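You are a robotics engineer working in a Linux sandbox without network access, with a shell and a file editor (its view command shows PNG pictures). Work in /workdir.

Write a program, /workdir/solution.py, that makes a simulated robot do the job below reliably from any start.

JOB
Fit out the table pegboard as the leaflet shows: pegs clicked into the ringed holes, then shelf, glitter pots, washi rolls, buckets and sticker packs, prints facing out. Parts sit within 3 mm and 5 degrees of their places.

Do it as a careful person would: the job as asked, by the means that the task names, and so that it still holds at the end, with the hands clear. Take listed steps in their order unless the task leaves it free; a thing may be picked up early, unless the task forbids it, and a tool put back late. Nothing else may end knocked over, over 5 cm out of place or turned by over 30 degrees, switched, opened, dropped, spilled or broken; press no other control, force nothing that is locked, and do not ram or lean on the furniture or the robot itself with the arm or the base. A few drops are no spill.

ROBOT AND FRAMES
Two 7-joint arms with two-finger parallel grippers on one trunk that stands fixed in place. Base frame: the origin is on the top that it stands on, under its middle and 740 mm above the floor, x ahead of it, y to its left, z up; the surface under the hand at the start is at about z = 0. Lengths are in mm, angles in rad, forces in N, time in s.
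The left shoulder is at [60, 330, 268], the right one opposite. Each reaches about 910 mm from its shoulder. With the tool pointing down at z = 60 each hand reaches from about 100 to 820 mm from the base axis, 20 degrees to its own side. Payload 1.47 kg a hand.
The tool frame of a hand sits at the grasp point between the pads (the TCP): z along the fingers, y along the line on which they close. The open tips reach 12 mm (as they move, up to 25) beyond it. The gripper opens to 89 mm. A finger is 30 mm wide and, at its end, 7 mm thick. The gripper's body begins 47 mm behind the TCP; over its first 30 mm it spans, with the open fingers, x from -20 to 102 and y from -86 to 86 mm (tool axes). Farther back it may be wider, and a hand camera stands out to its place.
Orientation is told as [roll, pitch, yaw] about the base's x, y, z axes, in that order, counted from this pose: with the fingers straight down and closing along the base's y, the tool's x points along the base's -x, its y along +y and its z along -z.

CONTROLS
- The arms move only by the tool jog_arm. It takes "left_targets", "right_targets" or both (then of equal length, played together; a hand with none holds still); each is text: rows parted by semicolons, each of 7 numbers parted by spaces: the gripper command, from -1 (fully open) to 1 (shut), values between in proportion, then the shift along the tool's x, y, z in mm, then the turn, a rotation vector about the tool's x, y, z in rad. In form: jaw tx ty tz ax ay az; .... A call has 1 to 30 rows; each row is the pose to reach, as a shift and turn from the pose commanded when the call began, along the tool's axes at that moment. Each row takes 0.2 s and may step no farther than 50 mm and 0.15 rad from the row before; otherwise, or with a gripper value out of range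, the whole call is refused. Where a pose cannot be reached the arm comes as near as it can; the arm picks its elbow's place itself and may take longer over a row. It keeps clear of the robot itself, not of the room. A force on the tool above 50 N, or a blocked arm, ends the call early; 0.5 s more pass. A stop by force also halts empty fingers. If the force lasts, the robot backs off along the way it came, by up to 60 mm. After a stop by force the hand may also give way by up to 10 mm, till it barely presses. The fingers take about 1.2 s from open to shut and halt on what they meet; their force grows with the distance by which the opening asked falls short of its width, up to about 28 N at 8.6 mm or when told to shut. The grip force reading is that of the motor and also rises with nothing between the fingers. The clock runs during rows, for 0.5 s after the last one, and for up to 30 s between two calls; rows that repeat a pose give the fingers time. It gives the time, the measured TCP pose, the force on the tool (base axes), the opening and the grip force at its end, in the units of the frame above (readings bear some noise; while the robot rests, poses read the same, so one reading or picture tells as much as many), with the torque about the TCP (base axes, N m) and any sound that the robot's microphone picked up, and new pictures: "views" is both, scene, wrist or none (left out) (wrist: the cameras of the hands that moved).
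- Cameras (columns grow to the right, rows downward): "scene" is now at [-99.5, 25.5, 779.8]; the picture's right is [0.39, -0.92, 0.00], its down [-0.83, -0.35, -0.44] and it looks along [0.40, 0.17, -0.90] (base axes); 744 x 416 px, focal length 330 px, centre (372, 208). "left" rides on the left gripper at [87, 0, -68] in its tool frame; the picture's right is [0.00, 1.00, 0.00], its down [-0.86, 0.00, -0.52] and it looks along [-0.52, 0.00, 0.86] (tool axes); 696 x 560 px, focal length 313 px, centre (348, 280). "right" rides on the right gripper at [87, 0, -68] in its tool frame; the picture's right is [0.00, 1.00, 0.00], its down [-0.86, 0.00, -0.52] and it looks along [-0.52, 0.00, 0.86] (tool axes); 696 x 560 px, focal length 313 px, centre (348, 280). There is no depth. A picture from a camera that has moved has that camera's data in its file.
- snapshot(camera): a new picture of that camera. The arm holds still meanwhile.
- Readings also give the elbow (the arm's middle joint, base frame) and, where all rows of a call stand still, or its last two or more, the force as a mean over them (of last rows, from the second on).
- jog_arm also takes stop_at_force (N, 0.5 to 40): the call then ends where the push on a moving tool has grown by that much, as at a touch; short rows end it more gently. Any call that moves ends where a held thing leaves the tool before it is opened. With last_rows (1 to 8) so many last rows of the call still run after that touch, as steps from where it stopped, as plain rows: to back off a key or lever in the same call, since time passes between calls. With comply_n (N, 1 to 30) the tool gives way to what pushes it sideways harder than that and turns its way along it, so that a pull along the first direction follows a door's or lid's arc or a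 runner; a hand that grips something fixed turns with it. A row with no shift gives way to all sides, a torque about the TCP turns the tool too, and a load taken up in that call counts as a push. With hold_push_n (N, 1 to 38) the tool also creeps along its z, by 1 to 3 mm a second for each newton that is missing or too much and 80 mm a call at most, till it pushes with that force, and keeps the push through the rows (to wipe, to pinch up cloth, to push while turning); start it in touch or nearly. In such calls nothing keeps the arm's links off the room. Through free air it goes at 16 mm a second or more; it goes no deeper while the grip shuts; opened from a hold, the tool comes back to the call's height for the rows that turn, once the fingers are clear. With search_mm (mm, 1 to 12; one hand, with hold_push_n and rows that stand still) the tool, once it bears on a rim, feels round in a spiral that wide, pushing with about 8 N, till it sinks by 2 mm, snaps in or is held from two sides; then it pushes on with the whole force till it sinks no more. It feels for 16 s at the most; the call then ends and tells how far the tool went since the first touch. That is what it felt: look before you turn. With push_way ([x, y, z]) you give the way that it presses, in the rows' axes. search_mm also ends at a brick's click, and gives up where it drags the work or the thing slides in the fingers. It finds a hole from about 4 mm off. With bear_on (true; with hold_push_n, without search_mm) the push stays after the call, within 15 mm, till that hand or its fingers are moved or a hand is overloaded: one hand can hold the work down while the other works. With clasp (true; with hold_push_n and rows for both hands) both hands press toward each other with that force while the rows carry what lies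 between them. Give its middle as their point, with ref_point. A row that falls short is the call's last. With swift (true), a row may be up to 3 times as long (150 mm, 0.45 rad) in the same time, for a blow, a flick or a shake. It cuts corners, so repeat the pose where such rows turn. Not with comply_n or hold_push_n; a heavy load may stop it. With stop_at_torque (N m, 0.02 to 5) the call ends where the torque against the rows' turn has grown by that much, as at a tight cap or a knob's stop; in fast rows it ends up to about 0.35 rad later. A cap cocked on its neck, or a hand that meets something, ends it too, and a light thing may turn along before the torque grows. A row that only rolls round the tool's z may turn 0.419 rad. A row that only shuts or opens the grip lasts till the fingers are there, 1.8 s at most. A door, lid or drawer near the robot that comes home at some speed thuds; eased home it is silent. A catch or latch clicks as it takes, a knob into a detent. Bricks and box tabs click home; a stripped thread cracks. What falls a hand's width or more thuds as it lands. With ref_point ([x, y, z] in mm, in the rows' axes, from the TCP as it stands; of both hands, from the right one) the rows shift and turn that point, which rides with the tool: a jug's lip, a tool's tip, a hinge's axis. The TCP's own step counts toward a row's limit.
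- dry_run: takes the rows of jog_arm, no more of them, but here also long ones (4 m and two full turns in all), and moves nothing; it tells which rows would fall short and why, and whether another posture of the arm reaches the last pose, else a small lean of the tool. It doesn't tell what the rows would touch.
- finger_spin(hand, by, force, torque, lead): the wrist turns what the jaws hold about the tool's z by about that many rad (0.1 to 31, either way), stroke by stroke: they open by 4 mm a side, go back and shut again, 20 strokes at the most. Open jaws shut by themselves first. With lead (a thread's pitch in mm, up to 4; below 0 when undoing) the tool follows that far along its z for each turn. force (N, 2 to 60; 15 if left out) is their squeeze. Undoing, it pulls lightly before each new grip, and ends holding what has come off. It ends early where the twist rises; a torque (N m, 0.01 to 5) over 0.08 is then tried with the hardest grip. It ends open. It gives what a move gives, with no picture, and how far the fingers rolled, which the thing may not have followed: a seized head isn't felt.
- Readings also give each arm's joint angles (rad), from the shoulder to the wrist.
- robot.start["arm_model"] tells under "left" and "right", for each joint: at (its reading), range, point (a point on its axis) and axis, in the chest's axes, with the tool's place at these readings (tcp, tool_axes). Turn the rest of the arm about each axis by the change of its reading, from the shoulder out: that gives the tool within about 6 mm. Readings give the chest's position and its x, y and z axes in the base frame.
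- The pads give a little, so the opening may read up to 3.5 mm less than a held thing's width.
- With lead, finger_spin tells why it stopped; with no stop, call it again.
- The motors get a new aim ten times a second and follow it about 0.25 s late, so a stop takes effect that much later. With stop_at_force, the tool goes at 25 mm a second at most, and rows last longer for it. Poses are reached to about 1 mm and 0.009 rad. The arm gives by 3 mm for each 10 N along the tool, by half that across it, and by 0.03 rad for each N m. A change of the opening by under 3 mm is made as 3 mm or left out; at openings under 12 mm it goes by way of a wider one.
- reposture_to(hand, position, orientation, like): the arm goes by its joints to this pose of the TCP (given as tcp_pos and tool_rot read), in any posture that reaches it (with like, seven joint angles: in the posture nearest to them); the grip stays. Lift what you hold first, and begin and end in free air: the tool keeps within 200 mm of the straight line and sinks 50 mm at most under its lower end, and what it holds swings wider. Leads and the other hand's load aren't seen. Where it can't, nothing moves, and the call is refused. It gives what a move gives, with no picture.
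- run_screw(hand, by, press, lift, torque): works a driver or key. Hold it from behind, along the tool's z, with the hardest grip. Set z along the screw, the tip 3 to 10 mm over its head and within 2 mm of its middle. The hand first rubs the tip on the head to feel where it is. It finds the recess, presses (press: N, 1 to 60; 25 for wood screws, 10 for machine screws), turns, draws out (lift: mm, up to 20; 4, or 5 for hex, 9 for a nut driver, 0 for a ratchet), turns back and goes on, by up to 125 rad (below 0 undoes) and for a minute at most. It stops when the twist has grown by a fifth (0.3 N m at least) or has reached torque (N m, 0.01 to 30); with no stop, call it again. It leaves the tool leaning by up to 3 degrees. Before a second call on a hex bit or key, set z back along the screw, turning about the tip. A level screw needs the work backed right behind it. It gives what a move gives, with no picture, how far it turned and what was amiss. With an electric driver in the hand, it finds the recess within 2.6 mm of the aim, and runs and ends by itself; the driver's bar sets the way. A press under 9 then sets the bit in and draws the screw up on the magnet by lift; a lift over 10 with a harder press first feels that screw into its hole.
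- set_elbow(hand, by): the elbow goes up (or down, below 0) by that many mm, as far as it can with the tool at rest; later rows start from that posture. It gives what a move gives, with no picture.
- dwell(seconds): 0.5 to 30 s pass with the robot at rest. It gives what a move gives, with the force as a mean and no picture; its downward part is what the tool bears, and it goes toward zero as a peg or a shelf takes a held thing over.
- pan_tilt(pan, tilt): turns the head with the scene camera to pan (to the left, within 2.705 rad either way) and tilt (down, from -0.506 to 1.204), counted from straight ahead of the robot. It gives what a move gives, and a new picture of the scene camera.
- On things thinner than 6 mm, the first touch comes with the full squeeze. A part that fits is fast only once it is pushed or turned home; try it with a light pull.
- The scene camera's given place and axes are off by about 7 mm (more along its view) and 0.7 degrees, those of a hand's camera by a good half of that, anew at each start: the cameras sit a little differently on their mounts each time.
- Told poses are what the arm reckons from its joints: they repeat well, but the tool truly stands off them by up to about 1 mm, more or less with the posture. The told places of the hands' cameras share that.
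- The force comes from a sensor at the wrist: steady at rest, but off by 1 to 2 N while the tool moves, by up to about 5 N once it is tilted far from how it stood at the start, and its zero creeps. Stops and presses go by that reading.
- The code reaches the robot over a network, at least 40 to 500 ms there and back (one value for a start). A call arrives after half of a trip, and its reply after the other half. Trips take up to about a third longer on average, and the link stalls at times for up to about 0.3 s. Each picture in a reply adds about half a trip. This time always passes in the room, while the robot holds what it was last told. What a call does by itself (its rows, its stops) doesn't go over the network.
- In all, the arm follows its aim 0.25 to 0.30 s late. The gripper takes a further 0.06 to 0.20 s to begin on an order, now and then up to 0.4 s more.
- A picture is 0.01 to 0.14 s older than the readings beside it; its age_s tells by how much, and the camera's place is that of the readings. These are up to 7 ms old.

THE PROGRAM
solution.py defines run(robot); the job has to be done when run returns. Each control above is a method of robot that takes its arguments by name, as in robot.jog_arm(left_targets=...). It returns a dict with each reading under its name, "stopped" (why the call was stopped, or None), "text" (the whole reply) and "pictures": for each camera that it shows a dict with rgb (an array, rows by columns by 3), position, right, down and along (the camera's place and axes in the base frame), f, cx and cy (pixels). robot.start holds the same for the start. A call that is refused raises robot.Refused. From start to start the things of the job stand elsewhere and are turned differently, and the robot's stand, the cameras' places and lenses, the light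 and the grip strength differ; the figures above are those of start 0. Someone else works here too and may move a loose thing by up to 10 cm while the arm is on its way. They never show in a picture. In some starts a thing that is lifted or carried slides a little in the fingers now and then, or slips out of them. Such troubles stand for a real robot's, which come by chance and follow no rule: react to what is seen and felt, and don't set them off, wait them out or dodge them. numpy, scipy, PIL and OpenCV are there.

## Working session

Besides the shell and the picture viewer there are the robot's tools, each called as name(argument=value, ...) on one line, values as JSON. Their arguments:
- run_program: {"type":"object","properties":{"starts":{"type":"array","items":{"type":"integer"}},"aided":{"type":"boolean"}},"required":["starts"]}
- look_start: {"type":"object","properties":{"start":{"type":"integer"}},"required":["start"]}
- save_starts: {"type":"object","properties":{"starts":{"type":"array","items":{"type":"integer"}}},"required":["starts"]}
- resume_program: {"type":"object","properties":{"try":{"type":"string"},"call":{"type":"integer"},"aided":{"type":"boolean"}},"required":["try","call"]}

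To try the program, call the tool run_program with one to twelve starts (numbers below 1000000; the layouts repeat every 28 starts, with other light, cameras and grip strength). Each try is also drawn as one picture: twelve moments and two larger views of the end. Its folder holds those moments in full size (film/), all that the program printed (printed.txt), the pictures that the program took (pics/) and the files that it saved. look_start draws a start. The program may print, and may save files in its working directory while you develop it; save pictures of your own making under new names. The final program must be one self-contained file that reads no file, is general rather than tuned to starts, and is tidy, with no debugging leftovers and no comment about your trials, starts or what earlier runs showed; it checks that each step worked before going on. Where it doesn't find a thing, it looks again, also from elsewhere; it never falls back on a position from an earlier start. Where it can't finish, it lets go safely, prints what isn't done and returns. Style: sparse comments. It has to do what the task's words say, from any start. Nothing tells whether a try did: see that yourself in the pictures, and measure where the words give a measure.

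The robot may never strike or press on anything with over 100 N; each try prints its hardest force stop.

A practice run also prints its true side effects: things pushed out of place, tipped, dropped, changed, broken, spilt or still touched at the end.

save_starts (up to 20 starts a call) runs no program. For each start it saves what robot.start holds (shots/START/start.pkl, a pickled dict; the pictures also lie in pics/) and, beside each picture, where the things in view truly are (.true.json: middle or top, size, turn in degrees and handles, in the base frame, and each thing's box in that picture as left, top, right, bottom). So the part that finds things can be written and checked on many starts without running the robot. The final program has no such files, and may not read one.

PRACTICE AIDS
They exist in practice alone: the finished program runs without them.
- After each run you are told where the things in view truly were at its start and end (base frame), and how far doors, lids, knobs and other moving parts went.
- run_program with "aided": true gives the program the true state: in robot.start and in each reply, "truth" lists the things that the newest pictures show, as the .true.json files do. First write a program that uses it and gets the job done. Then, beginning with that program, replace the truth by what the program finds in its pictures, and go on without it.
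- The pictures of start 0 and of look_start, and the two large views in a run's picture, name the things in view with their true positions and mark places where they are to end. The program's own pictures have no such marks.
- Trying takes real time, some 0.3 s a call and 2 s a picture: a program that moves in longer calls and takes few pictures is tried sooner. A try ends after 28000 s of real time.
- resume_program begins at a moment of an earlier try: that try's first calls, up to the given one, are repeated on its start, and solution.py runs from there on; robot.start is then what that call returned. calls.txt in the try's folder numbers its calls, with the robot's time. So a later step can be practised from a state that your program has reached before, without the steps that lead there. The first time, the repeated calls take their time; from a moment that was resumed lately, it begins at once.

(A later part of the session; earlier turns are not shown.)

```bash
cd /workdir && cat parts/90_job.py dev/common.py dev/j.py
```

```text
# ---------------------------------------------------------------- the job

Hold = namedtuple("Hold", "hand part grasp")
SLIDING = np.array([4, 0.5, 4, 0.012, 0.12, 0.012])
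HANGING = np.array([4, 1.5, 1.5, 0.05, 0.05, 0.07])
TOUCH, SQUEEZE, CLICK, PRESS = 6.0, 12.0, 18.0, 26.0
PECKS = np.vstack([0 * Z, 1.6 * ring_of(6), 3.0 * ring_of(12)])
THREADS = [0 * Y, 2.5 * Y, -2.5 * Y, 2.5 * Z, -2.5 * Z]


class Job:
    def __init__(self, robot):
        self.rig = Rig(robot)
        self.eyes = Eyes(self.rig)
        self.stock = Stock(self.rig, self.eyes)
        self.planner = Planner(self.rig, self.stock)
        self.hold = None

    # ---- holding

    def keep(self, hand, part, grasp):
        self.hold = Hold(hand, part, grasp)
        self.rig.load[hand] = placed(inv(grasp.pose), part.kind.load)
        part.socket, part.hung = None, False
        self.stock.note(part, None)

    def held_pose(self):
        return self.rig.tool(self.hold.hand) @ inv(self.hold.grasp.pose)

    def grips(self, hand, grasp):
        return max(grasp.width - 4.5, 0.8) < self.rig.opening(hand) < grasp.width + 3.5

    def assure(self):
        if not self.grips(self.hold.hand, self.hold.grasp):
            raise Trouble("it slipped out of the fingers")

    def let_go(self):
        self.assure()
        hand, part, grasp = self.hold
        self.stock.note(part, self.held_pose())
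        self.rig.jog(hand, opening=grasp.gape, rest=3)
        self.hold, self.rig.load[hand] = None, NO_LOAD

    def lose(self, part, position):
        part.last_seen, part.socket = position, None
        part.fallen, part.hung, part.done = True, False, False
        self.stock.note(part, None)

    def recover(self):
        """After a trouble: a part that has left the fingers is on its place, if it was near, or else on the table."""
        self.rig.call("dwell", seconds=1.0)
        if self.hold and not self.grips(self.hold.hand, self.hold.grasp):
            (hand, part, _), pose = self.hold, self.held_pose()
            self.hold, self.rig.load[hand] = None, NO_LOAD
            self.lose(part, pose[:3, 3])
            if gap(pose, self.stock.goal(part))[0] < 45:
                part.hung = True
                self.stock.note(part, self.stock.goal(part))

    # ---- going up to things

    def fail(self, hand, T, why):
        self.planner.failed.append((hand, T))
        raise Trouble(why)

    def approach(self, move, opening=None, alone=True):
        if alone:
            self.rig.make_way(move.hand)
        if opening is not None:
            self.rig.jog(move.hand, opening=opening)
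        try:
            self.rig.travel(move.hand, move.first, move.path[0])
        except Trouble as trouble:
            self.fail(move.hand, move.path[0], str(trouble))

    def clear_for(self, hand, part, grasp, path):
        """Makes sure that the hand can go along a path, if need be by parking the other."""
        rig, balls = self.rig, hand_balls(grasp.gape)
        if rig.hand_room(line(path), balls, [part.name]).min() < -0.5:
            raise Trouble("the way to it is not clear")
        if not rig.can_follow(hand, path, balls):
            rig.park(OTHER[hand])
        if not rig.can_follow(hand, path, balls):
            self.fail(hand, path[0], "the arm can't follow")

    def feel(self, hand, path, force=TOUCH):
        """Goes along a path and tells whether something stopped it; the last bit is a move of its own, which makes it exact."""
        *way, before, end = [self.rig.tool(hand), *path]
        nearly = blend(end, before, min(4 / (gap(before, end)[0] + 0.1), 0.5))
        legs = [*way, before, nearly][1:], [end]
        return any(self.rig.jog(hand, leg, step=12, rest=1, stop_at_force=force) for leg in legs) or gap(self.rig.tool(hand), end)[0] > 3

    def seize(self, hand, grasp, before, at):
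        rig = self.rig
        if not self.feel(hand, [blend(at, before, 0.66), at]):
            rig.jog(hand, opening=grasp.width - SQUEEZE, rest=3)
            if self.grips(hand, grasp):
                return
        rig.jog(hand, opening=grasp.gape, rest=2)
        rig.jog(hand, [before], step=15)
        self.fail(hand, at, "the fingers missed it")

    # ---- looking at the work

    def watch(self, hand, part, pose, twice=True):
        """Views of a part at the fingers by this hand and the other; and what takes true poses to those this arm tells."""
        solids = self.rig.room(("floors", "surroundings", part.name))
        points = apply(pose, part.kind.edges[::len(part.kind.edges) // 12, :3])
        views = [self.eyes.view(hand), twice and self.eyes.look_across(hand, points, solids)]
        views = list(filter(None, views))
        errors = [self.eyes.anchor(view, self.stock.hiders(part) + part.kind.at(pose)) for view in views]
        return views, errors[0]

    def measure(self, views, error):
        """Finds how the part lies in the fingers."""
        self.assure()
        hand, part, grasp = self.hold
        tool, hiders = inv(error) @ self.rig.tool(hand), self.stock.hiders()
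        likely, pose = relocate(part.kind, part.colour, tool @ inv(grasp.pose), views, SLIDING, tool, hiders)
        wider = relocate(part.kind, part.colour, tool @ inv(grasp.pose), views, SLIDING * (3, 1, 3, 1, 2.5, 1), tool, hiders, 3000)
        pose = wider[1] if wider[0] > likely + 0.05 else pose
        self.keep(hand, part, grasp._replace(pose=inv(pose) @ tool))

    def slid(self, view, error):
        hand, part, grasp = self.hold
        tool = inv(error) @ self.rig.tool(hand)
        pose = fit(part.kind, tool @ inv(grasp.pose), [view], SLIDING / 8, tool, (1.5, 1, 0.8))
        likely, other = relocate(part.kind, part.colour, pose, [view], SLIDING, tool)
        distance, angle = gap(part.kind.aligned(other, pose), pose)
        return distance > 2.5 or angle > 3 * DEG or likely > likeness(part.kind, part.colour, pose[None], [view])[0] + 0.08

    def examine(self):
        """Looks at the held part, a peg only where in doubt; returns what takes true poses to those that the arm tells."""
        hand, part, _ = self.hold
        if part.kind is PEG and not part.misses:
            (view,), error = self.watch(hand, part, self.held_pose(), False)
            if not self.slid(view, error):
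                return error
        views, error = self.watch(hand, part, self.held_pose())
        self.measure(views, error)
        if part.kind is POT:
            shelf, hiders = self.stock.shelf, self.stock.hiders(self.stock.shelf) + POT.at(self.held_pose())
            seen = fit(SHELF, shelf.pose, views, (1, 1, 0.3, 0.004, 0.004, 0.004), shelf.pose, (2, 1.2, 0.8), hiders)
            self.stock.note(shelf, seen)
        return error

    def check(self, part, views):
        """Finds a part on the board and judges whether it is in its place; False where it is not to be seen."""
        stock, goal = self.stock, self.stock.goal(part)
        likely, pose = relocate(part.kind, part.colour, part.pose, views, HANGING, self.eyes.board, stock.hiders(part))
        part.done = False
        if likely < part.kind.sure - 0.15:
            return False
        stock.note(part, part.kind.aligned(pose, goal))
        miss, angle = (part.pose - goal)[:3, 3] @ self.eyes.board[:3, :3], gap(part.pose, goal)[1]
        depth, turned = (1.6, 3.2) if part.mends < 2 else (2.6, 4.6)
        part.done, part.trouble = abs(miss[0]) < depth and norm(miss) < 3 and angle < turned * DEG, "it is off its place"
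        return True

    # ---- the steps

    def pick(self, part, plan):
        rig, stock, hand, grasp = self.rig, self.stock, plan.hand, plan.grasp
        self.approach(plan.move, grasp.gape)
        views = list(filter(None, [self.eyes.view(hand), part.socket is None and self.eyes.look_beside(hand)]))
        if not stock.confirm(part, views):
            stock.seek(part)
            raise Trouble("it was not where it had been")
        stock.review(views)
        before, at, lifted = path = self.planner.pick_paths(part, grasp)[plan.move.index]
        self.clear_for(hand, part, grasp, path)
        self.seize(hand, grasp, before, at)
        self.keep(hand, part, grasp)
        if rig.jog(hand, [blend(at, lifted, 0.3)], step=4) or rig.jog(hand, [lifted], step=15):
            raise Trouble(rig.now["stopped"])

    def place(self, move):
        hand, part, _ = self.hold
        self.approach(move)
        path = self.examine() @ self.planner.place_paths(part, self.hold.grasp)[move.index]
        distance, angle = gap(path[0], self.rig.tool(hand))
        if distance < 12 and angle < 8 * DEG:
            self.put_on(path)

    def put_on(self, path):
        rig, (hand, part, grasp) = self.rig, self.hold
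        self.clear_for(hand, part, grasp, path)
        clicks = rig.clicks
        {PEG: self.seat, POT: self.peck}.get(part.kind, self.thread)(hand, *path[:-1])
        self.let_go()
        self.stock.note(part, self.stock.goal(part))
        part.hung = True
        rig.jog(hand, [back(rig.tool(hand), WITHDRAW)], step=12)
        if part.kind is PEG:
            part.done, part.trouble = rig.clicks > clicks, "it has not clicked in"
        else:
            self.check(part, self.watch(hand, part, part.pose)[0])

    def back_out(self, hand, path, why):
        self.assure()
        self.hold.part.misses += 1
        self.rig.jog(hand, path, step=8)
        raise Trouble(why)

    def seat(self, hand, before, goal):
        rig, inward, clicks = self.rig, self.eyes.board[:3, 0], self.rig.clicks
        self.feel(hand, [before, shift(-inward * 21) @ goal])
        self.assure()
        rig.jog(hand, rest=3, hold_push_n=CLICK, search_mm=4, push_way=(inward @ goal[:3, :3]).tolist())
        if rig.clicks == clicks:
            part = self.hold.part
            part.misses += 1
            error = self.examine()
            short = (inv(error) @ self.held_pose() - self.stock.goal(part))[:3, 3] @ self.eyes.board[:3, :3]
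            if short[0] < -11 or norm(short[1:]) > 4:
                self.back_out(hand, [shift(-inward * 30) @ rig.tool(hand)], "the hole was not found")

    def peck(self, hand, *path):
        """Tries spots round the goal till the pot sinks into its recess."""
        rig, (*entry, goal) = self.rig, path
        for offset in PECKS if not self.feel(hand, entry) else ():
            aim, here = shift(offset) @ goal, rig.tool(hand)
            here[2, 3] = max(here[2, 3], goal[2, 3] + 10)
            rig.jog(hand, [here, shift(10 * Z) @ aim], step=4, rest=1)
            rig.jog(hand, [shift(-0.5 * Z) @ aim], step=2, rest=1, stop_at_force=2.5)
            self.assure()
            if rig.tool(hand)[2, 3] < goal[2, 3] + 3:
                return
        self.back_out(hand, [shift(20 * Z) @ rig.tool(hand)], "the recess was not found")

    def thread(self, hand, *path):
        """Takes the part in over its peg and lowers it."""
        *entry, goal = path
        for offset in THREADS:
            way = [shift(self.eyes.board[:3, :3] @ offset) @ T for T in entry]
            if not self.feel(hand, way):
                self.feel(hand, [goal], 4)
                return
            self.assure()
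            self.rig.jog(hand, way[:1], step=8)
        self.back_out(hand, entry[:1], "it does not go over the peg")

    def press(self, part, plan):
        """Pushes a peg home with the shut fingers."""
        rig, hand, inward, clicks = self.rig, plan.hand, self.eyes.board[:3, 0], self.rig.clicks
        self.approach(plan.move, 0)
        before, home = self.watch(hand, part, part.pose, False)[1] @ plan.move.path
        part.mends += 1
        touched = self.feel(hand, [before, shift(inward * 4) @ home])
        if touched:
            rig.jog(hand, rest=15, hold_push_n=PRESS + 3 * min(part.mends, 3), push_way=(inward @ home[:3, :3]).tolist())
            part.done = rig.clicks > clicks or part.mends > 1 and (rig.tool(hand) - home)[:3, 3] @ inward > -2
        rig.jog(hand, [before], step=12)
        if not touched:
            self.lose(part, part.pose[:3, 3])

    def mend(self, part, plan):
        """Looks closely at a part on the board, and sets it right where it is off."""
        hand, grasp = plan.hand, plan.grasp
        self.approach(plan.move, grasp.gape)
        views, error = self.watch(hand, part, part.pose)
        if not self.check(part, views):
            return self.lose(part, part.pose[:3, 3])
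        if not part.done:
            part.mends += 1
            before, at, raised, *_ = path = error @ self.planner.mend_paths(part, grasp)[plan.move.index]
            self.clear_for(hand, part, grasp, path)
            self.seize(hand, grasp, before, at)
            self.keep(hand, part, grasp)
            self.feel(hand, [raised])
            self.put_on(self.examine() @ self.planner.place_paths(part, self.hold.grasp)[plan.move.index][-3:])

    def hand_over(self, meeting):
        rig, (giver, part, _) = self.rig, self.hold
        taker = OTHER[giver]
        self.approach(meeting.give)
        self.approach(meeting.take, meeting.grasp.gape, alone=False)
        self.measure([self.eyes.view(hand) for hand in HANDS], np.eye(4))
        at = self.held_pose() @ meeting.grasp.pose
        self.seize(taker, meeting.grasp, back(at, APPROACH), at)
        rig.jog(giver, opening=self.hold.grasp.gape, rest=3)
        rig.load[giver] = NO_LOAD
        self.keep(taker, part, meeting.grasp)
        rig.jog(giver, [back(rig.tool(giver), WITHDRAW)], step=15)

    def set_down(self, move):
        hand, _, grasp = self.hold
        self.approach(move)
        at = self.examine() @ move.path[1] @ inv(grasp.pose) @ self.hold.grasp.pose
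        self.feel(hand, [shift(30 * Z) @ at, shift(-4 * Z) @ at], 4)
        self.let_go()
        self.rig.jog(hand, [back(self.rig.tool(hand), APPROACH)], step=15)

    def carry_on(self):
        planner, (hand, part, grasp) = self.planner, self.hold
        move = planner.placing(hand, part, grasp)
        if move:
            return self.place(move)
        placers = planner.placers(part)
        meeting = part.may_pass() and planner.meeting(hand, part, grasp, placers)
        if meeting:
            return self.hand_over(meeting)
        move = planner.staging(hand, part, grasp, placers) or planner.staging(hand, part, grasp)
        if not move:
            raise Trouble("no way to take it on")
        return self.set_down(move)

    def advance(self, part):
        """Takes the part one step nearer to its place."""
        if self.hold:
            return self.carry_on()
        if part.pose is None:
            return self.stock.seek(part)
        plan = self.planner.mending(part) if part.hung else self.planner.fetching(part)
        if not plan and not part.hung:
            self.stock.seek(part)
        if not plan:
            raise Trouble("the hands can't get at it")
        return (self.pick if not part.hung else self.press if part.kind is PEG else self.mend)(part, plan)

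    def put_away(self):
        """Frees the hand: the part goes on a free spot, or else straight down."""
        for careful in (True, True, False):
            if self.hold is None:
                return
            try:
                move = careful and self.planner.staging(*self.hold)
                if move:
                    self.set_down(move)
                elif not careful:
                    hand, height = self.hold.hand, self.held_pose()[2, 3]
                    self.feel(hand, [shift(-height * Z) @ self.rig.tool(hand)])
                    self.let_go()
                    self.rig.jog(hand, [shift(height * Z) @ self.rig.tool(hand)])
            except Trouble:
                self.recover()

    def work_on(self, part):
        troubles = 0
        for _ in range(16):
            if part.done or troubles > 4:
                break
            try:
                self.advance(part)
            except Trouble as trouble:
                troubles, part.trouble = troubles + 1, str(trouble)
                self.recover()
        self.put_away()

    def fit_out(self):
        for kind in (PEG, SHELF, POT, ROLL, BUCKET, PACK):
            for part in self.stock.of(kind) * 2:
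                if all(need.hung for need in part.needs):
                    self.work_on(part)

    def inspect(self):
        """Looks over both halves of the board; what seems amiss is no longer taken as done."""
        stock, eyes = self.stock, self.eyes
        for column in (1, 5):
            target = apply(eyes.board, hole(column, 1.4) - 30 * X)
            views = list(filter(None, (eyes.look_from(target, (24, 12, 38), 330, (a, a - 15, a + 15)) for a in (150, 210))))
            for view in views:
                eyes.anchor(view, stock.hiders())
            for part in stock.parts:
                if views and part.done and part.kind is not PEG and abs(part.pose[1, 3] - target[1]) < 2 * PITCH:
                    part.mends = max(part.mends, 2)
                    self.check(part, views)


def run(robot):
    job = Job(robot)
    try:
        job.stock.survey()
        job.fit_out()
        job.inspect()
        job.fit_out()
        for hand in HANDS:
            job.rig.make_way(hand)
    except Trouble as trouble:
        print(f"Stopped: {trouble}.")
    for part in job.stock.parts:
        if not part.done:
            print(f"Not done: {part.name} ({part.trouble}).")

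# ================= dev helpers
import time as _time, pickle as _pickle
np.set_printoptions(suppress=True, precision=2, linewidth=170)
def truth(rig, name, near=None):
    ts = [t for t in rig.truths if name in t['name']]
    return ts if near is None else min(ts, key=lambda t: norm(np.array(t['centre']) - near))
LOG=open('log.txt','w')
_call = Rig.call
def _logged(self, control, **a):
    try:
        r = _call(self, control, **a)
    except Trouble as e:
        LOG.write(f'!! {e} {a}\n'); raise
    if 'truth' in r and r['truth']:
        self.truths = r['truth']['things'] if isinstance(r['truth'], dict) else r['truth']
    self.calls = getattr(self, 'calls', 0) + 1
    notes=[l for l in r.get('text','').split('\n') if not l.startswith(('time','left_','right_','chest','head pan','truth','left joints','right joints')) and l.strip()]
    LOG.write(f"#{self.calls} {control} { {k:(v if 'targets' not in k else v.count(';')+1) for k,v in a.items()} } t={r.get('time')} {notes} "+' '.join(f"{h[0]}:{r[h+'_tcp_pos']} F{r[h+'_contact_force']} w{r[h+'_opening']} q{r[h+'_joint angles']}" for h in HANDS if 'time' in r and (h==a.get('hand') or h+'_targets' in a))+'\n'); LOG.flush()
    h = a.get('hand') or ('left' if 'left_targets' in a else 'right' if 'right_targets' in a else None)
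    if h and VERBOSE and 'time' in r:
        extra = {k: v for k, v in r.items() if k not in self.robot.start and k not in ('truth', 'pictures') and 'allow a turn' not in k}
        dq = np.round(abs(self.joints(h) - a['like']).max(), 2) if 'like' in a else ''
        print(f"   #{self.calls} {r['time']:.0f}s {control[:4]} {h[0]} {r[h+'_tcp_pos']} F{r[h+'_contact_force']} w{r[h+'_opening']} g{r[h+'_grasp_force']} {dq} {r['stopped'] or ''} {extra or ''}")
    return r
Rig.call = _logged
VERBOSE = True
SHOTS=[]
_view=Eyes.view
def _kept(self,camera,picture=None):
    v=_view(self,camera,picture); r=self.rig
    v.n=len(SHOTS)
    SHOTS.append(dict(camera=camera,told=v.told,f=v.f,centre=v.centre,jpg=cv2.imencode('.png',v.rgb)[1],now={k:x for k,x in r.now.items() if k not in('pictures','truth','text')},truth=getattr(r,'truths',None),call=getattr(r,'calls',0),tag=TAG[0]))
    return v
TAG=['']
Eyes.view=_kept
def dump(eyes,**more): _pickle.dump(dict(shots=SHOTS,mount=eyes.mount,white=eyes.white,board=eyes.board,told=eyes.told,**more),open('shots.pkl','wb'))


_expect=Rig.expect
def _exp(self,hand,T):
    try: _expect(self,hand,T)
    except Trouble as e:
        print('   !!',e,np.round(gap(self.tool(hand),T),3),'call',self.calls)
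        raise
Rig.expect=_exp
Rig.calls=0
VERBOSE=False
import traceback as _tb, os as _os
def true_of(rig,part,near):
    key={PEG:'peg',POT:str(part.colour)+' glitter',ROLL:str(part.colour)+' dotted',BUCKET:str(part.colour)+' mini',PACK:part.name.split()[0]+' sticker',SHELF:'shelf'}.get(part.kind,'zzz')
    ts=[t for t in getattr(rig,'truths',[]) if key in t['name']]
    return min(ts,key=lambda t:norm(np.array(t['centre'])-near[:3,3])) if ts else None
def vs(rig,part,pose):
    if pose is None: return 'nopose'
    t=true_of(rig,part,pose)
    return 'no truth' if not t else '-' if part.kind is PEG and norm(pose[:3,3]-t['centre'])>25 else f"est-true {(pose[:3,3]-t['centre']).round(1)} yaw {t['yaw']:.0f} tilt {t['tilt']}"
def say(*a):
    LOG.write('>>> '+' '.join(map(str,a))+'\n'); LOG.flush()
ATTRS=('pose','last_seen','socket','fallen','hung','done','misses','mends')
def state(job):
    s=job.stock
    return dict(calls=job.rig.calls,mount=dict(job.eyes.mount),white=dict(job.eyes.white),sightings=list(job.eyes.sightings),board=job.eyes.board,told=job.eyes.told,asked=dict(job.rig.asked),
        failed=list(job.planner.failed),things=[{a:getattr(t,a) for a in ATTRS} for t in [*s.trays,*s.parts]],
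        hold=job.hold and (job.hold.hand,job.hold.part.name,tuple(job.hold.grasp)))
STATES={}
def restore(job,st):
    s=job.stock; e=job.eyes; e.mount=st['mount']; e.white=st['white']; e.told=st['told']; e.sightings=st['sightings']; e.put_board(st['board']); job.rig.asked=st['asked']; job.planner.failed=st['failed']
    for t,d in zip([*s.trays,*s.parts],st['things']): t.__dict__.update(d)
    for t,d in zip([*s.trays,*s.parts],st['things']): s.note(t,d['pose'])
    if st['hold']: job.keep(st['hold'][0],[p for p in s.parts if p.name==st['hold'][1]][0],Grasp(*st['hold'][2]))
def wrap_method(cls,name,after=None,before=None):
    f=getattr(cls,name)
    def g(self,*a,**k):
        b=before(self,*a,**k) if before else None
        r=f(self,*a,**k)
        if after: after(self,b,r,*a,**k)
        return r
    setattr(cls,name,g)
def six(T): return np.r_[T[:3,3],rotvec_of(T)/DEG].round(1)
def mark(views,**k):
    for v in views: SHOTS[v.n].setdefault('marks',[]).append({**k,'views':[u.n for u in views],'poses':[u.pose for u in views]})
def vn(views): return 'v'+','.join(f'{v.n}{v.camera[0]}' for v in views)
LAST=[0]
_relocate=relocate
def relocate(*a,**k):
    r=_relocate(*a,**k); LAST[0]=r[0]; return r
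_locate=locate
def locate(*a,**k):
    r=_locate(*a,**k); LAST[0]=r[0][0] if r else 0; return r
def lk(j,p,pose,v): return likeness(p.kind,p.colour,pose[None],v,True,j.stock.hiders(p))[0]
wrap_method(Stock,'confirm',before=lambda s,p,v:p.pose,after=lambda s,b,r,p,v:(say(f'  confirm {vn(v)} {r} L{LAST[0]:.2f} moved',(p.pose[:3,3]-b[:3,3]).round(1),vs(s.rig,p,p.pose)),mark(v,what='confirm',name=p.name,pose=p.pose,prior=b)))
wrap_method(Stock,'find',before=lambda s,t,*a:t.pose,after=lambda s,b,r,t,v,*a:(say(f'  find {t.name} {vn(v)} {r} L{LAST[0]:.2f}',None if t.pose is None else six(t.pose),'was',None if b is None else b[:3,3].round(),vs(s.rig,t,t.pose)),r and mark(v,what='find',name=t.name,pose=t.pose)))
wrap_method(Stock,'seek',before=lambda s,t:say(f'  SEEK {t.name} #{s.rig.calls} fallen {t.fallen} near',t.last_seen))
wrap_method(Job,'measure',before=lambda j,v,e:(j.hold.grasp.pose,inv(e)@j.held_pose()),after=lambda j,b,r,v,e:(say(f'  measure {vn(v)} L{lk(j,j.hold.part,inv(e)@j.held_pose(),v):.2f} slide',six(inv(j.hold.grasp.pose)@b[0])[[0,2,4]] if 0 else np.r_[(inv(j.hold.grasp.pose)-inv(b[0]))[:3,3],rotvec_of(inv(j.hold.grasp.pose)@b[0])/DEG].round(1),'arm',(apply(e,b[1][:3,3])-b[1][:3,3]).round(1),'w',j.rig.opening(j.hold.hand),vs(j.rig,j.hold.part,inv(e)@j.held_pose())),mark(v,what='measure',name=j.hold.part.name,pose=inv(e)@j.held_pose(),prior=b[1],tool=inv(e)@j.rig.tool(j.hold.hand))))
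wrap_method(Job,'slid',after=lambda j,b,r,v,e:(say(f'  slid {vn([v])} {r} L{LAST[0]:.2f} arm',(apply(e,j.held_pose()[:3,3])-j.held_pose()[:3,3]).round(1),vs(j.rig,j.hold.part,inv(e)@j.held_pose())),mark([v],what='slid',name=j.hold.part.name,pose=inv(e)@j.held_pose())))
wrap_method(Job,'peck',before=lambda j,h,*g:j.rig.calls,after=lambda j,b,r,h,*g:say('  peck',(j.rig.calls-b-2)//2,(j.rig.tool(h)[:3,3]-g[-1][:3,3]).round(1),j.rig.force(h)))
wrap_method(Job,'check',before=lambda j,p,v:p.pose,after=lambda j,b,r,p,v:(say(f'  check {p.name} {vn(v)} {r} L{LAST[0]:.2f} done {p.done} off',np.r_[(p.pose-j.stock.goal(p))[:3,3],rotvec_of(p.pose@inv(j.stock.goal(p)))/DEG].round(1),vs(j.rig,p,p.pose)),mark(v,what='check',name=p.name,pose=p.pose,prior=b)))
wrap_method(Job,'feel',after=lambda j,b,r,h,path,*a:r and say(f'  feel stopped #{j.rig.calls}',str(j.rig.now['stopped'])[:70],(j.rig.tool(h)[:3,3]-path[-1][:3,3]).round(1),j.rig.force(h)))
wrap_method(Job,'seat',before=lambda j,*a:j.rig.clicks,after=lambda j,b,r,h,_,g:say('  seat',j.rig.clicks-b,(j.rig.tool(h)[:3,3]-g[:3,3]).round(1),j.rig.force(h)))
wrap_method(Job,'press',after=lambda j,b,r,p,pl:say('  press',p.done,p.hung))
def _adv(j,p):
    STATES[j.rig.calls]=state(j); return _time.process_time()
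wrap_method(Job,'advance',before=_adv)
gi=lambda p,g:next((i for i,x in enumerate(p.kind.grasps) if x is g),-1)
for _n in ('pick','mend','press'): wrap_method(Job,_n,before=lambda j,p,pl,_n=_n:say(f"{_n} {p.name} t{j.rig.now['time']:.0f} #{j.rig.calls} {pl.hand} cost {pl.cost:.1f} g{gi(p,pl.grasp)}"))
for _n in ('place','hand_over','set_down'): wrap_method(Job,_n,before=lambda j,m,_n=_n:say(f" {_n} t{j.rig.now['time']:.0f} #{j.rig.calls} cost {m.cost:.1f}"))
_init=Trouble.__init__
def _tr(self,*a):
    _init(self,*a); say('  !trouble',str(a[0])[:150],_tb.extract_stack()[-2].name)
Trouble.__init__=_tr
wrap_method(Job,'recover',before=lambda j:j.hold,after=lambda j,b,r:b and not j.hold and say(f'  DROP {b.part.name} #{j.rig.calls} at',b.part.last_seen.round(),'hung',b.part.hung))
wrap_method(Stock,'survey',after=lambda s,b,r:say('survey',s.rig.now['time'],s.eyes.board[:3,3],[t.name for t in s.missing()]))
wrap_method(Job,'inspect',before=lambda j:say(f"inspect t{j.rig.now['time']:.0f} #{j.rig.calls}"))
JOBS=[]
wrap_method(Job,'__init__',after=lambda j,b,r,robot:JOBS.append(j))
if 'RESUME' in globals():
    def _i(self,rig): self.rig=rig
    Eyes.__init__=_i
    def _s(self):
        job=JOBS[0]; job.rig.calls=RESUME['calls']; job.rig.call('dwell',seconds=0.5); restore(job,RESUME)
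        if job.hold: job.work_on(job.hold.part)
    Stock.survey=_s
_run=run
def run(robot):
    try: _run(robot)
    except Exception: print(_tb.format_exc()[-1200:]); say(_tb.format_exc())
    finally:
        j=JOBS[0]; say('END',j.rig.now['time'],'cpu',round(_time.process_time()),'board',j.eyes.board[:3,3].round(1),[p.name for p in j.stock.parts if not p.done]); dump(j.eyes,states=STATES)
```

```bash
cd /workdir && for f in tmp/hd4.py tmp/ih3.py tmp/ih4.py tmp/cases.py tmp/pl.py tmp/mock.py; do echo "#### $f"; cat $f; done; ls runs | tail -30
```

```text
#### tmp/hd4.py
from cases import *
SLIDING=np.array([4, 0.5, 4, 0.012, 0.12, 0.012])
HANDLE=Shape([np.zeros((0,12))],{},tubes=[handle(41)])
def swivel(pose,views,solids,span):
    angles=np.arange(-span,span+.1,1.)*DEG
    poses=pose@np.array([turn(Z*a) for a in angles])
    sc=[v.outline_match(HANDLE,poses,solids) for v in views]
    right,seen=sum(sc); best=poses[np.argmax(right/(seen+.04))]
    return best,[poses[np.argmax(r/(s+.04))] for r,s in sc],(right/(seen+.04)).max()
def ye(T,c): return wrap(np.arctan2(T[1,0],T[0,0])/DEG-c['truth']['yaw'],180)
for c in cases(BUCKET,sys.argv[1].split(',')):
    if norm(c['pose'][:3,3]-c['truth']['centre'])>8 or c['truth']['tilt']>8: continue
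    w=c['what']; sig,ax={'check':(HANGING,c['board']),'confirm':(RESTING*.6,np.eye(4)),'measure':(SLIDING,c.get('tool'))}[w]
    L,T=relocate(BUCKET,c['colour'],c['prior'],c['vs'],sig,ax,c['hiders'])
    B,each,q=swivel(T,c['vs'],c['hiders'],30)
    F=fit(BUCKET,B,c['vs'],(1,1,1,.01,.01,.04),B,(1.2,.8,.8),c['hiders'])
    L2=likeness(BUCKET,c['colour'],F[None],c['vs'],True,c['hiders'])[0]
    print(c['run'][9:],c['i'],w[:4],f"old {ye(c['pose'],c):5.1f} reloc {ye(T,c):5.1f} scan {ye(B,c):5.1f} each",np.round([ye(e,c) for e in each]),f"fit {ye(F,c):5.1f} q{q:.2f} L {L:.2f} {L2:.2f} pos",(F[:3,3]-c['truth']['centre']).round(1),flush=True)
#### tmp/ih3.py
from cases import *
SLIDING=np.array([4, 0.5, 4, 0.012, 0.12, 0.012]); TIGHT=np.array([1.5,.8,1.5,.01,.02,.01])
rng=np.random.default_rng(1); out=[]
def bias(c):
    B=c['board'][:3,3]; return np.array([B[0]-(576 if B[0]>551 else 526)+.8,0,0])
def feats(kind,c,T):
    right,seen=np.swapaxes(sum(v.colour_match(kind,c['colour'],T[None],c['hiders']) for v in c['vs']),0,1)
    return dict(cr=right[:,0],cs=seen[:,0],o=np.array([v.outline_match(kind,T[None],c['hiders'])[:,0] for v in c['vs']]))
for kind in [globals()[k] for k in sys.argv[1].split(',')]:
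  for c in cases(kind,['measure'],sys.argv[2:]):
    t=c['truth']; tt=min(t['tilt'],180-t['tilt']); tool=c['tool']
    def err(T): return max(norm(T[:3,3]-t['centre']-bias(c)),abs(np.arccos(np.clip(abs(T[2,2]),0,1))/DEG-tt)/1.5)
    R=min([fit(kind,P,c['vs'],TIGHT,tool,(2,1.2,.8,.8),c['hiders']) for P in (c['prior'],c['pose'])],key=err)
    if err(R)>2.2: continue
    for case in 'ABCD':
        ax=shift(R[:3,3]-tool[:3,3])@tool; d=rng.normal(0,1,6)*(1,.6,1,.008,.01,.008)
        g=unit(tool[2,:3]*(1,0,1))
        if case=='B': d[:3]+=6*g
        if case=='C': d[4]+=rng.choice([-1,1])*8*DEG
        if case=='D': d[:3]+=12*unit(g*rng.random()-Z*rng.random())
        prior=ax@nudge(d)@inv(ax)@R
        C=[fit(kind,prior,c['vs'],TIGHT,tool,(2,1.2,.8,.8),c['hiders']),fit(kind,prior,c['vs'],SLIDING,tool,(4,2.5,1.5,.8,.8),c['hiders'])]
        for sig,n,k in ((TIGHT,300,2),(SLIDING,900,3),(SLIDING*(3,1,3,1,1.5,1),2000,3)):
            seeds=jitter(prior[None],sig,n,rng,tool)
            for T in seeds[np.argsort(-likeness(kind,c['colour'],seeds,c['vs']))[:k]]: C.append(fit(kind,prior,c['vs'],sig,tool,(2,1.2,.8,.8),c['hiders'],T))
        rows=[]
        for T in C:
            T=kind.aligned(T,prior); A=kind.aligned(R,T)
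            rows.append(dict(feats(kind,c,T),d=np.r_[(T-prior)[:3,3]@tool[:3,:3],rotvec_of(T@inv(prior))@tool[:3,:3]/DEG],e=gap(T,A),down=-g))
        out.append(dict(kind=c['name'].split()[-1],run=c['run'],i=c['i'],case=case,rows=rows))
pickle.dump(out,open(f'tmp/ih3_{sys.argv[1][:3]}.pkl','wb'))
#### tmp/ih4.py
import pickle,glob,numpy as np
O=sum([pickle.load(open(f,'rb')) for f in glob.glob('tmp/ih3_*.pkl')],[])
def L(r,mode):
    col=((r['cr']+.01)/(r['cs']+.03)); o=r['o'].sum(0); ol=o[0]/(o[1]+.04)
    if mode=='std': return np.sqrt(col.prod()**(1/len(col))*ol)
    if mode=='outl': return ol
    if mode=='own': return np.sqrt(col[0]*ol)
    if mode=='soft': return np.sqrt((.3+.7*col.mean())*ol)
    if mode=='sum': return (o[0]-.35*o[1])/1.0
    if mode=='sumc': return np.sqrt(col.prod()**(1/len(col))*o[0]/(o[1]+.3))
for mode in ('std','outl','own','soft','sumc'):
  for w in (0,.01,.02,.03):
    s=f'{mode:5s}{w:5.2f}'
    for kind in ('pot','roll','bucket','pack','shelf'):
        s+=' | '+kind[:3]
        for case in 'ABCD':
            bad=n=0
            for o in O:
                if o['kind']==kind and o['case']==case:
                    r=max(o['rows'],key=lambda r:L(r,mode)-w*np.log1p(((r['d']/1.5)**2).sum()))
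                    bad+=r['e'][0]>2.5 or r['e'][1]>4*np.pi/180; n+=1
            s+=f' {bad}'
        s+=f'/{n}'
    print(s)
#### tmp/cases.py
from dbg import *
import glob
KEY={PEG:'peg',POT:'%s glitter',ROLL:'%s dotted',BUCKET:'%s mini',SHELF:'shelf'}
def cases(kind,whats,runs=('024',),every=1):
    """marks with their views, hiders and truth"""
    count=0; P={t.name:t for t in leaflet()}
    for d in sorted(sum([glob.glob(f'runs/{r}_start*') for r in runs],[])):
        if not os.path.exists(d+'/shots.pkl'): continue
        D=load_run(d); names=['peg tray','rack tray']+list(P)
        for i,s in enumerate(D['shots']):
            for m in s.get('marks',[]):
                if m['name'] in P and P[m['name']].kind is kind and m['what'] in whats and i==m['views'][0]:
                    p=P[m['name']]; key=p.name.split()[0]+' sticker' if kind is PACK else KEY[kind].replace('%s',p.colour)
                    ts=[t for j in m['views'][-1:] for t in D['shots'][j]['truth'] if key in t['name']]
                    if not ts: continue
                    t=min(ts,key=lambda t:norm(m['pose'][:3,3]-t['centre']))
                    count+=1
                    if count%every: continue
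                    views=[D['view'](j) for j in m['views']]
                    for v,T in zip(views,m['poses']): v.pose=T
                    st=D['states'][max(c for c in D['states'] if c<=s['call'])]
                    hiders=[x for n,th in zip(names[2:],st['things'][2:]) if n!=p.name and th['pose'] is not None for x in P[n].kind.at(th['pose'])]
                    yield (dict(m,run=d[5:],vs=views,truth=t,colour=p.colour,hiders=hiders,board=st['board'],i=i,part=p,state=st,now=s['now']))
#### tmp/pl.py
from sv import *
kinds=sys.argv[1].split(',')
for n in map(int,sys.argv[2:]):
    rig,eyes,S=world(n); P=Planner(rig,S); o=f'{n} x{eyes.board[0,3]:.0f} yc{eyes.board[1,3]:.0f}:'
    for p in S.parts:
        if p.pose is None: continue
        if kinds==['all'] or any(k in p.name for k in kinds):
            t0=time.time(); pl=P.fetching(p)
            how='-' if not pl else '' if P.placing(pl.hand,p,pl.grasp) else 'S' if pl.cost>10 and not P.onward(p,p.pose,P.placers(p)) else 'H'
            o+=f' {p.name.replace(" ","")[:7]} '+(f'{how}{pl.hand[0]}{pl.cost:.1f}g{[g is pl.grasp for g in p.kind.grasps].index(True)}' if pl else 'NONE')+f'({time.time()-t0:.0f}s)'
        p.socket=None; S.note(p,S.goal(p))
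    print(o,flush=True)
#### tmp/mock.py
import sys,os,pickle,time; sys.path.insert(0,'tmp'); sys.path.insert(0,'.')
n=int(sys.argv[1]); kinds=sys.argv[2].split(',')
import sv
rig0,eyes0,S0=sv.world(n); st=pickle.load(open(f'shots/{n}/start.pkl','rb'))
os.chdir('tmp/mock'); exec(open('../../solution.py').read())
class Robot:
    class Refused(Exception): pass
    def __init__(s):
        s.q={h:np.array(st[h+'_joint angles']) for h in HANDS}; s.w=dict.fromkeys(HANDS,89.); s.t=0; s.start={**st,**s.read()}
        s.cam={h:eyes0.told[h] for h in HANDS}; s.start['pictures']={**st['pictures'],**{h:s.pic(h) for h in HANDS}}
    def read(s,text=''):
        r=dict(time=s.t,stopped=None,text=text)
        for h in HANDS:
            T=links(h,s.q[h])[3]; r.update({h+'_tcp_pos':T[:3,3].round(1).tolist(),h+'_tool_rot':Rotation.from_matrix(T[:3,:3]@LEVEL_TOOL).as_euler('xyz').tolist(),h+'_joint angles':s.q[h].round(3).tolist(),h+'_opening':s.w[h],h+'_contact_force':[0,0,0]})
        return r
    def pic(s,h):
        T=links(h,s.q[h])[3]@s.cam[h]; return {**st['pictures'][h],'position':T[:3,3],'right':T[:3,0],'along':T[:3,2]}
    def jog_arm(s,**a):
        for h in HANDS:
            if h+'_targets' in a:
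                rows=np.array([r.split() for r in a[h+'_targets'].split(';')],float); T=links(h,s.q[h])[3]
                assert len(rows)<=30; d=np.diff(np.vstack([0*rows[:1],rows]),axis=0); assert norm(d[:,1:4],axis=1).max()<50
                s.q[h]=follow(h,s.q[h][None],line([T]+[T@nudge(r[1:]) for r in rows],15,.05))[0][0,-1]; s.w[h]=(1-rows[-1,0])*44.5; s.t+=.2*len(rows)+.7
        return s.read('heard: snap' if 'hold_push_n' in a and np.random.rand()<.6 else '')
    def reposture_to(s,hand,position,orientation,like): s.q[hand]=np.array(like); s.t+=3; return s.read()
    def dwell(s,seconds): s.t+=seconds; return s.read()
    def snapshot(s,camera): return dict(pictures={camera:s.pic(camera)},text='')
def survey(S):
    S.eyes.put_board(eyes0.board)
    for t,u in zip([*S.trays,*S.parts],[*S0.trays,*S0.parts]): S.note(t,u.pose)
    for p in S.parts:
        if p.pose is None or not any(k in p.name for k in kinds): p.socket=None; p.hung=p.done=True; S.note(p,S.goal(p) if p.kind is PEG else None)
Stock.survey=survey
def keepstate(cls,name,result):
    f=getattr(cls,name)
    def g(self,*a):
        j=JOBS[0]; s=state(j); f(self,*a); restore(j,s); return result(self,*a)
    setattr(cls,name,g)
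keepstate(Stock,'confirm',lambda *a:True); keepstate(Stock,'review',lambda *a:None); keepstate(Job,'measure',lambda *a:None)
def chk(j,p,v): p.done=p.mends>0; return True
keepstate(Job,'check',chk)
Job.grips=lambda *a:True; Eyes.sight=lambda *a,**k:None
_seat=Job.seat
_feel=Job.feel
def feel(j,h,path,*a): return _feel(j,h,path,*a) or (j.hold is None and j.rig.asked[h]==0)
Job.feel=feel
dump=lambda *a,**k:None
def _sk(S,t): raise KeyboardInterrupt
Stock.seek=_sk
Stock.find=lambda *a:False
Job.inspect=(lambda f:lambda j:([setattr(p,'done',False) or setattr(p,'needs',[j.stock.peg_tray]) for p in j.stock.parts if p.pose is None],f(j)))(Job.inspect)
run(Robot())
013_start17
013_start19
013_start21
013_start24
013_start4
014_start19
015_start19
016_start0
017_start0
018_start0
019_start0
020_start0
021_start0
022_start0
022_start2
022_start8
023_start30
023_start33
023_start37
023_start38
023_start39
023_start43
023_start44
023_start46
024_start56
024_start60
024_start63
024_start68
024_start69
024_start75
```

```bash
cd /workdir && grep -h "peck\|check.*pot" runs/024_start*/log.txt | cut -c1-170 | head -70; grep -h ">>> END" runs/024_start*/log.txt
```

```text
>>>   peck 1 [ 0.1 -0.8  0.4] [1.2 0.7 1.5]
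>>>   check gold pot v49l,50r True L0.60 done True off [-0.9 -0.3 -0.8  0.7 -0.9 -0. ] est-true [-0.2 -0.6  0. ] yaw 94 tilt 1
>>>   peck 1 [0.2 0.2 0.1] [0.8 0.4 1.2]
>>>   check pink pot v55l,56r True L0.77 done True off [ 0.1 -0.  -0.   0.2 -1.1 -0. ] est-true [0.3 0.1 0.4] yaw -124 tilt 1
>>>   peck 1 [-0.2  0.2  0.4] [0.9 0.4 0.9]
>>>   check blue pot v61l,62r True L0.73 done False off [-2.5 -0.1  0.  -0.9 -0.2  0. ] est-true [-1.  -0.9  0. ] yaw 95 tilt 1
>>>   check blue pot v63l,64r True L0.74 done False off [-1.8  0.3 -0.5  0.3 -2.   0. ] est-true [-0.3 -0.5 -0.5] yaw 95 tilt 1
>>>   peck 1 [ 0.3 -0.3 -0.5] [0.9 0.4 0.1]
>>>   check blue pot v67l,68r True L0.73 done True off [-1.5  0.2  0.5  0.   0.1 -0. ] est-true [-1.9  0.4  0. ] yaw 94 tilt 1
>>>   check gold pot v143l,144l True L0.61 done True off [ 0.1 -0.5 -0.3  0.7 -1.9  0. ] est-true [-0.1  0.5 -0.3] yaw 93 tilt 1
>>>   check pink pot v143l,144l True L0.63 done True off [ 0.3 -0.1 -0.2  0.2 -2.   0. ] est-true [ 0.5 -0.1 -0.3] yaw -125 tilt 1
>>>   check blue pot v143l,144l True L0.63 done True off [-0.6  0.3 -0.1  0.5 -0.5  0. ] est-true [-1.1  0.3 -0.2] yaw 94 tilt 1
>>>   peck 1 [ 0.  -0.   1.2] [-0.3  0.   2.3]
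>>>   check gold pot v57l,58r True L0.62 done True off [-0.2 -0.1 -0.9 -0.9 -0.1  0. ] est-true [ 0.4  0.7 -0.3] yaw 81 tilt 1
>>>   peck 1 [-0.1  0.1 -0.4] [0. 0. 1.]
>>>   check pink pot v63l,64r True L0.71 done False off [-2.  -0.5  0.1 -0.6  0.3  0. ] est-true [-0.7  0.6  0.3] yaw -121 tilt 1
>>>   check pink pot v65l,66r True L0.68 done False off [-1.8 -0.6  0.1 -0.5  0.5  0. ] est-true [-0.5  0.5  0.3] yaw -121 tilt 1
>>>   peck 5 [-1.1 -1.1 -0.4] [ 0.  -0.1  0.8]
>>>   check pink pot v69l,70r True L0.70 done True off [-0.6 -0.3  0.  -0.3 -0.1 -0. ] est-true [-1.5 -0.2  0.1] yaw -120 tilt 2
>>>   peck 1 [-0.2  0.4  0.1] [-0.2 -0.2  1.8]
>>>   check blue pot v75l,76r True L0.72 done False off [-1.9 -0.2 -0.4  0.4  0.5 -0. ] est-true [-0.9  0.8 -0.1] yaw -13 tilt 2
>>>   check blue pot v77l,78r True L0.69 done True off [-1.6  0.1 -0.6  0.   0.2 -0. ] est-true [-0.6  1.1 -0.4] yaw -13 tilt 2
>>>   check gold pot v142r,143r False L0.35 done False off [ 0.4 -1.7 -0.  -0.9  1.1 -0.5] est-true [-0.6 -0.3 -0.3] yaw 81 tilt 2
>>>   check pink pot v142r,143r True L0.56 done True off [-0.8 -1.2 -0.  -0.1 -1.1 -0. ] est-true [ 0.1  0.2 -0.4] yaw -121 tilt 2
>>>   check blue pot v142r,143r True L0.58 done True off [-1.  -0.3 -0.1  0.2 -0.3  0. ] est-true [ 0.6  1.1 -0.6] yaw -13 tilt 2
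>>>   check gold pot v146l,147r True L0.61 done True off [ 0.6 -0.7 -0.5  0.  -0.9 -0. ] est-true [-0.3  0.7 -0.8] yaw 81 tilt 2
>>>   peck 1 [ 0.3 -0.3  0.5] [1.1 1.9 0.7]
>>>   check gold pot v47l,48r True L0.69 done True off [-0.8 -1.   0.4 -1.2 -0.8 -0. ] est-true [-0.3 -1.4  0.5] yaw 55 tilt 1
>>>   peck 1 [-0.6 -0.2 -0.3] [0.4 1.2 0. ]
>>>   check pink pot v53l,54r True L0.77 done True off [-0.3 -0.   0.5 -1.2  0.8  0. ] est-true [-0.5 -0.5  0.8] yaw -87 tilt 1
>>>   peck 4 [-1.8  0.8  1. ] [0.7 2.1 0.8]
>>>   check blue pot v63l,64r True L0.74 done True off [ 0.1  0.2 -0.3 -0.8 -0.  -0. ] est-true [-0.3 -1.4  0.5] yaw -79 tilt 2
>>>   check gold pot v113l,114l True L0.63 done True off [-0.8 -0.6 -0.1 -0.1 -1.9 -0. ] est-true [ 0.4 -0.8 -0.7] yaw 56 tilt 2
>>>   check pink pot v113l,114l True L0.67 done True off [-2.  -0.2  0.4 -1.6  0.1 -0. ] est-true [-0.6 -1.4 -0.3] yaw -86 tilt 2
>>>   check blue pot v113l,114l True L0.70 done True off [ 0.6  0.1 -0.3  0.1 -1.3  0. ] est-true [ 2.2 -1.1 -1. ] yaw -79 tilt 2
>>>   peck 1 [-0.1 -0.4  0.8] [-0.1  0.2  1.4]
>>>   check gold pot v41l,42r True L0.60 done True off [-0.9 -0.3 -0.6 -0.  -0.5  0. ] est-true [ 0.4 -0.5  0. ] yaw 9 tilt 1
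>>>   peck 1 [ 0.4  0.6 -0.2] [-0.1  0.4  1.9]
>>>   check pink pot v47l,48r True L0.75 done True off [-0.4 -0.1 -0.5 -0.6 -1.4  0. ] est-true [ 0.4 -0.8 -0. ] yaw 10 tilt 1
>>>   peck 1 [-0.1 -0.2 -0.6] [0.  0.6 0.5]
>>>   check blue pot v55l,56r True L0.72 done False off [-1.9  0.7 -0.5  0.3 -2.2  0. ] est-true [ 0.4 -0.3 -0.2] yaw 25 tilt 1
>>>   check blue pot v57l,58r True L0.70 done False off [-1.9  0.8 -0.5  0.1 -1.6  0. ] est-true [ 0.5 -0.2 -0.2] yaw 25 tilt 1
>>>   peck 3 [0.2 1.1 2.8] [-0.2  0.4  1.1]
>>>   check blue pot v61l,62r False L0.28 done False off [0. 0. 0. 0. 0. 0.] est-true [ 5.9 -3.6  1.7] yaw 64 tilt 72
>>>   check blue pot v63l,64r False L0.35 done False off [0. 0. 0. 0. 0. 0.] est-true [ 5.9 -3.6  1.7] yaw 64 tilt 72
>>>   check gold pot v187l,188l True L0.55 done True off [ 1.  -0.7 -0.   0.6  0.2  0. ] est-true [ 1.1 -1.3 -0.4] yaw 8 tilt 2
>>>   check pink pot v187l,188l True L0.62 done True off [-0.1 -0.7 -0.  -0.6 -0.2 -0. ] est-true [ 1.  -1.3 -0.4] yaw 10 tilt 2
>>>   peck 1 [-0.2  0.8  0.3] [-0.4  0.6  1.6]
>>>   check gold pot v52l,53r True L0.75 done True off [-1.2  1.  -1.1 -0.6 -1.3 -0. ] est-true [-0.3 -0.3 -0. ] yaw 91 tilt 2
>>>   peck 1 [ 0.   0.2 -0.2] [0.  1.1 1.5]
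>>>   check pink pot v58l,59r True L0.80 done True off [-0.1  0.3 -0.8 -0.2 -1.9 -0. ] est-true [ 0.3 -0.3 -0.3] yaw 26 tilt 2
>>>   peck 1 [ 0.2 -0.2  0.2] [-0.3  0.8  0.1]
>>>   check blue pot v64l,65r True L0.79 done True off [ 0.4 -0.9 -0.3  0.  -0.9 -0. ] est-true [-0.1 -0.3 -0.1] yaw 140 tilt 1
>>>   check gold pot v139l,140l True L0.56 done True off [ 1.1  0.1 -0.4  0.1 -1.8  0. ] est-true [ 1.4 -0.7 -0.3] yaw 91 tilt 1
>>>   check pink pot v139l,140l True L0.63 done True off [-0.6  0.3 -0.2 -0.3 -1.9 -0. ] est-true [ 0.4 -1.5 -0. ] yaw 26 tilt 1
>>>   check blue pot v139l,140l True L0.68 done True off [ 1.2 -1.2 -0.4  1.   0.2  0. ] est-true [ 0.8 -1.  -0.3] yaw 140 tilt 1
>>> END 1832.5 cpu 161 board [574.6 129.8 100. ] []
>>> END 2131.6 cpu 172 board [ 575.3 -169.1  100. ] []
>>> END 1911.4 cpu 138 board [ 525.8 -120.5   99.7] []
>>> END 5050.3 cpu 2025 board [576.4 129.  100. ] ['blue pot']
>>> END 2081.1 cpu 457 board [574.5 231.4 100.2] ['peg 7', 'shelf', 'gold pot', 'pink pot', 'blue pot']
>>> END 2337.6 cpu 173 board [526.  379.1 100.4] []
```

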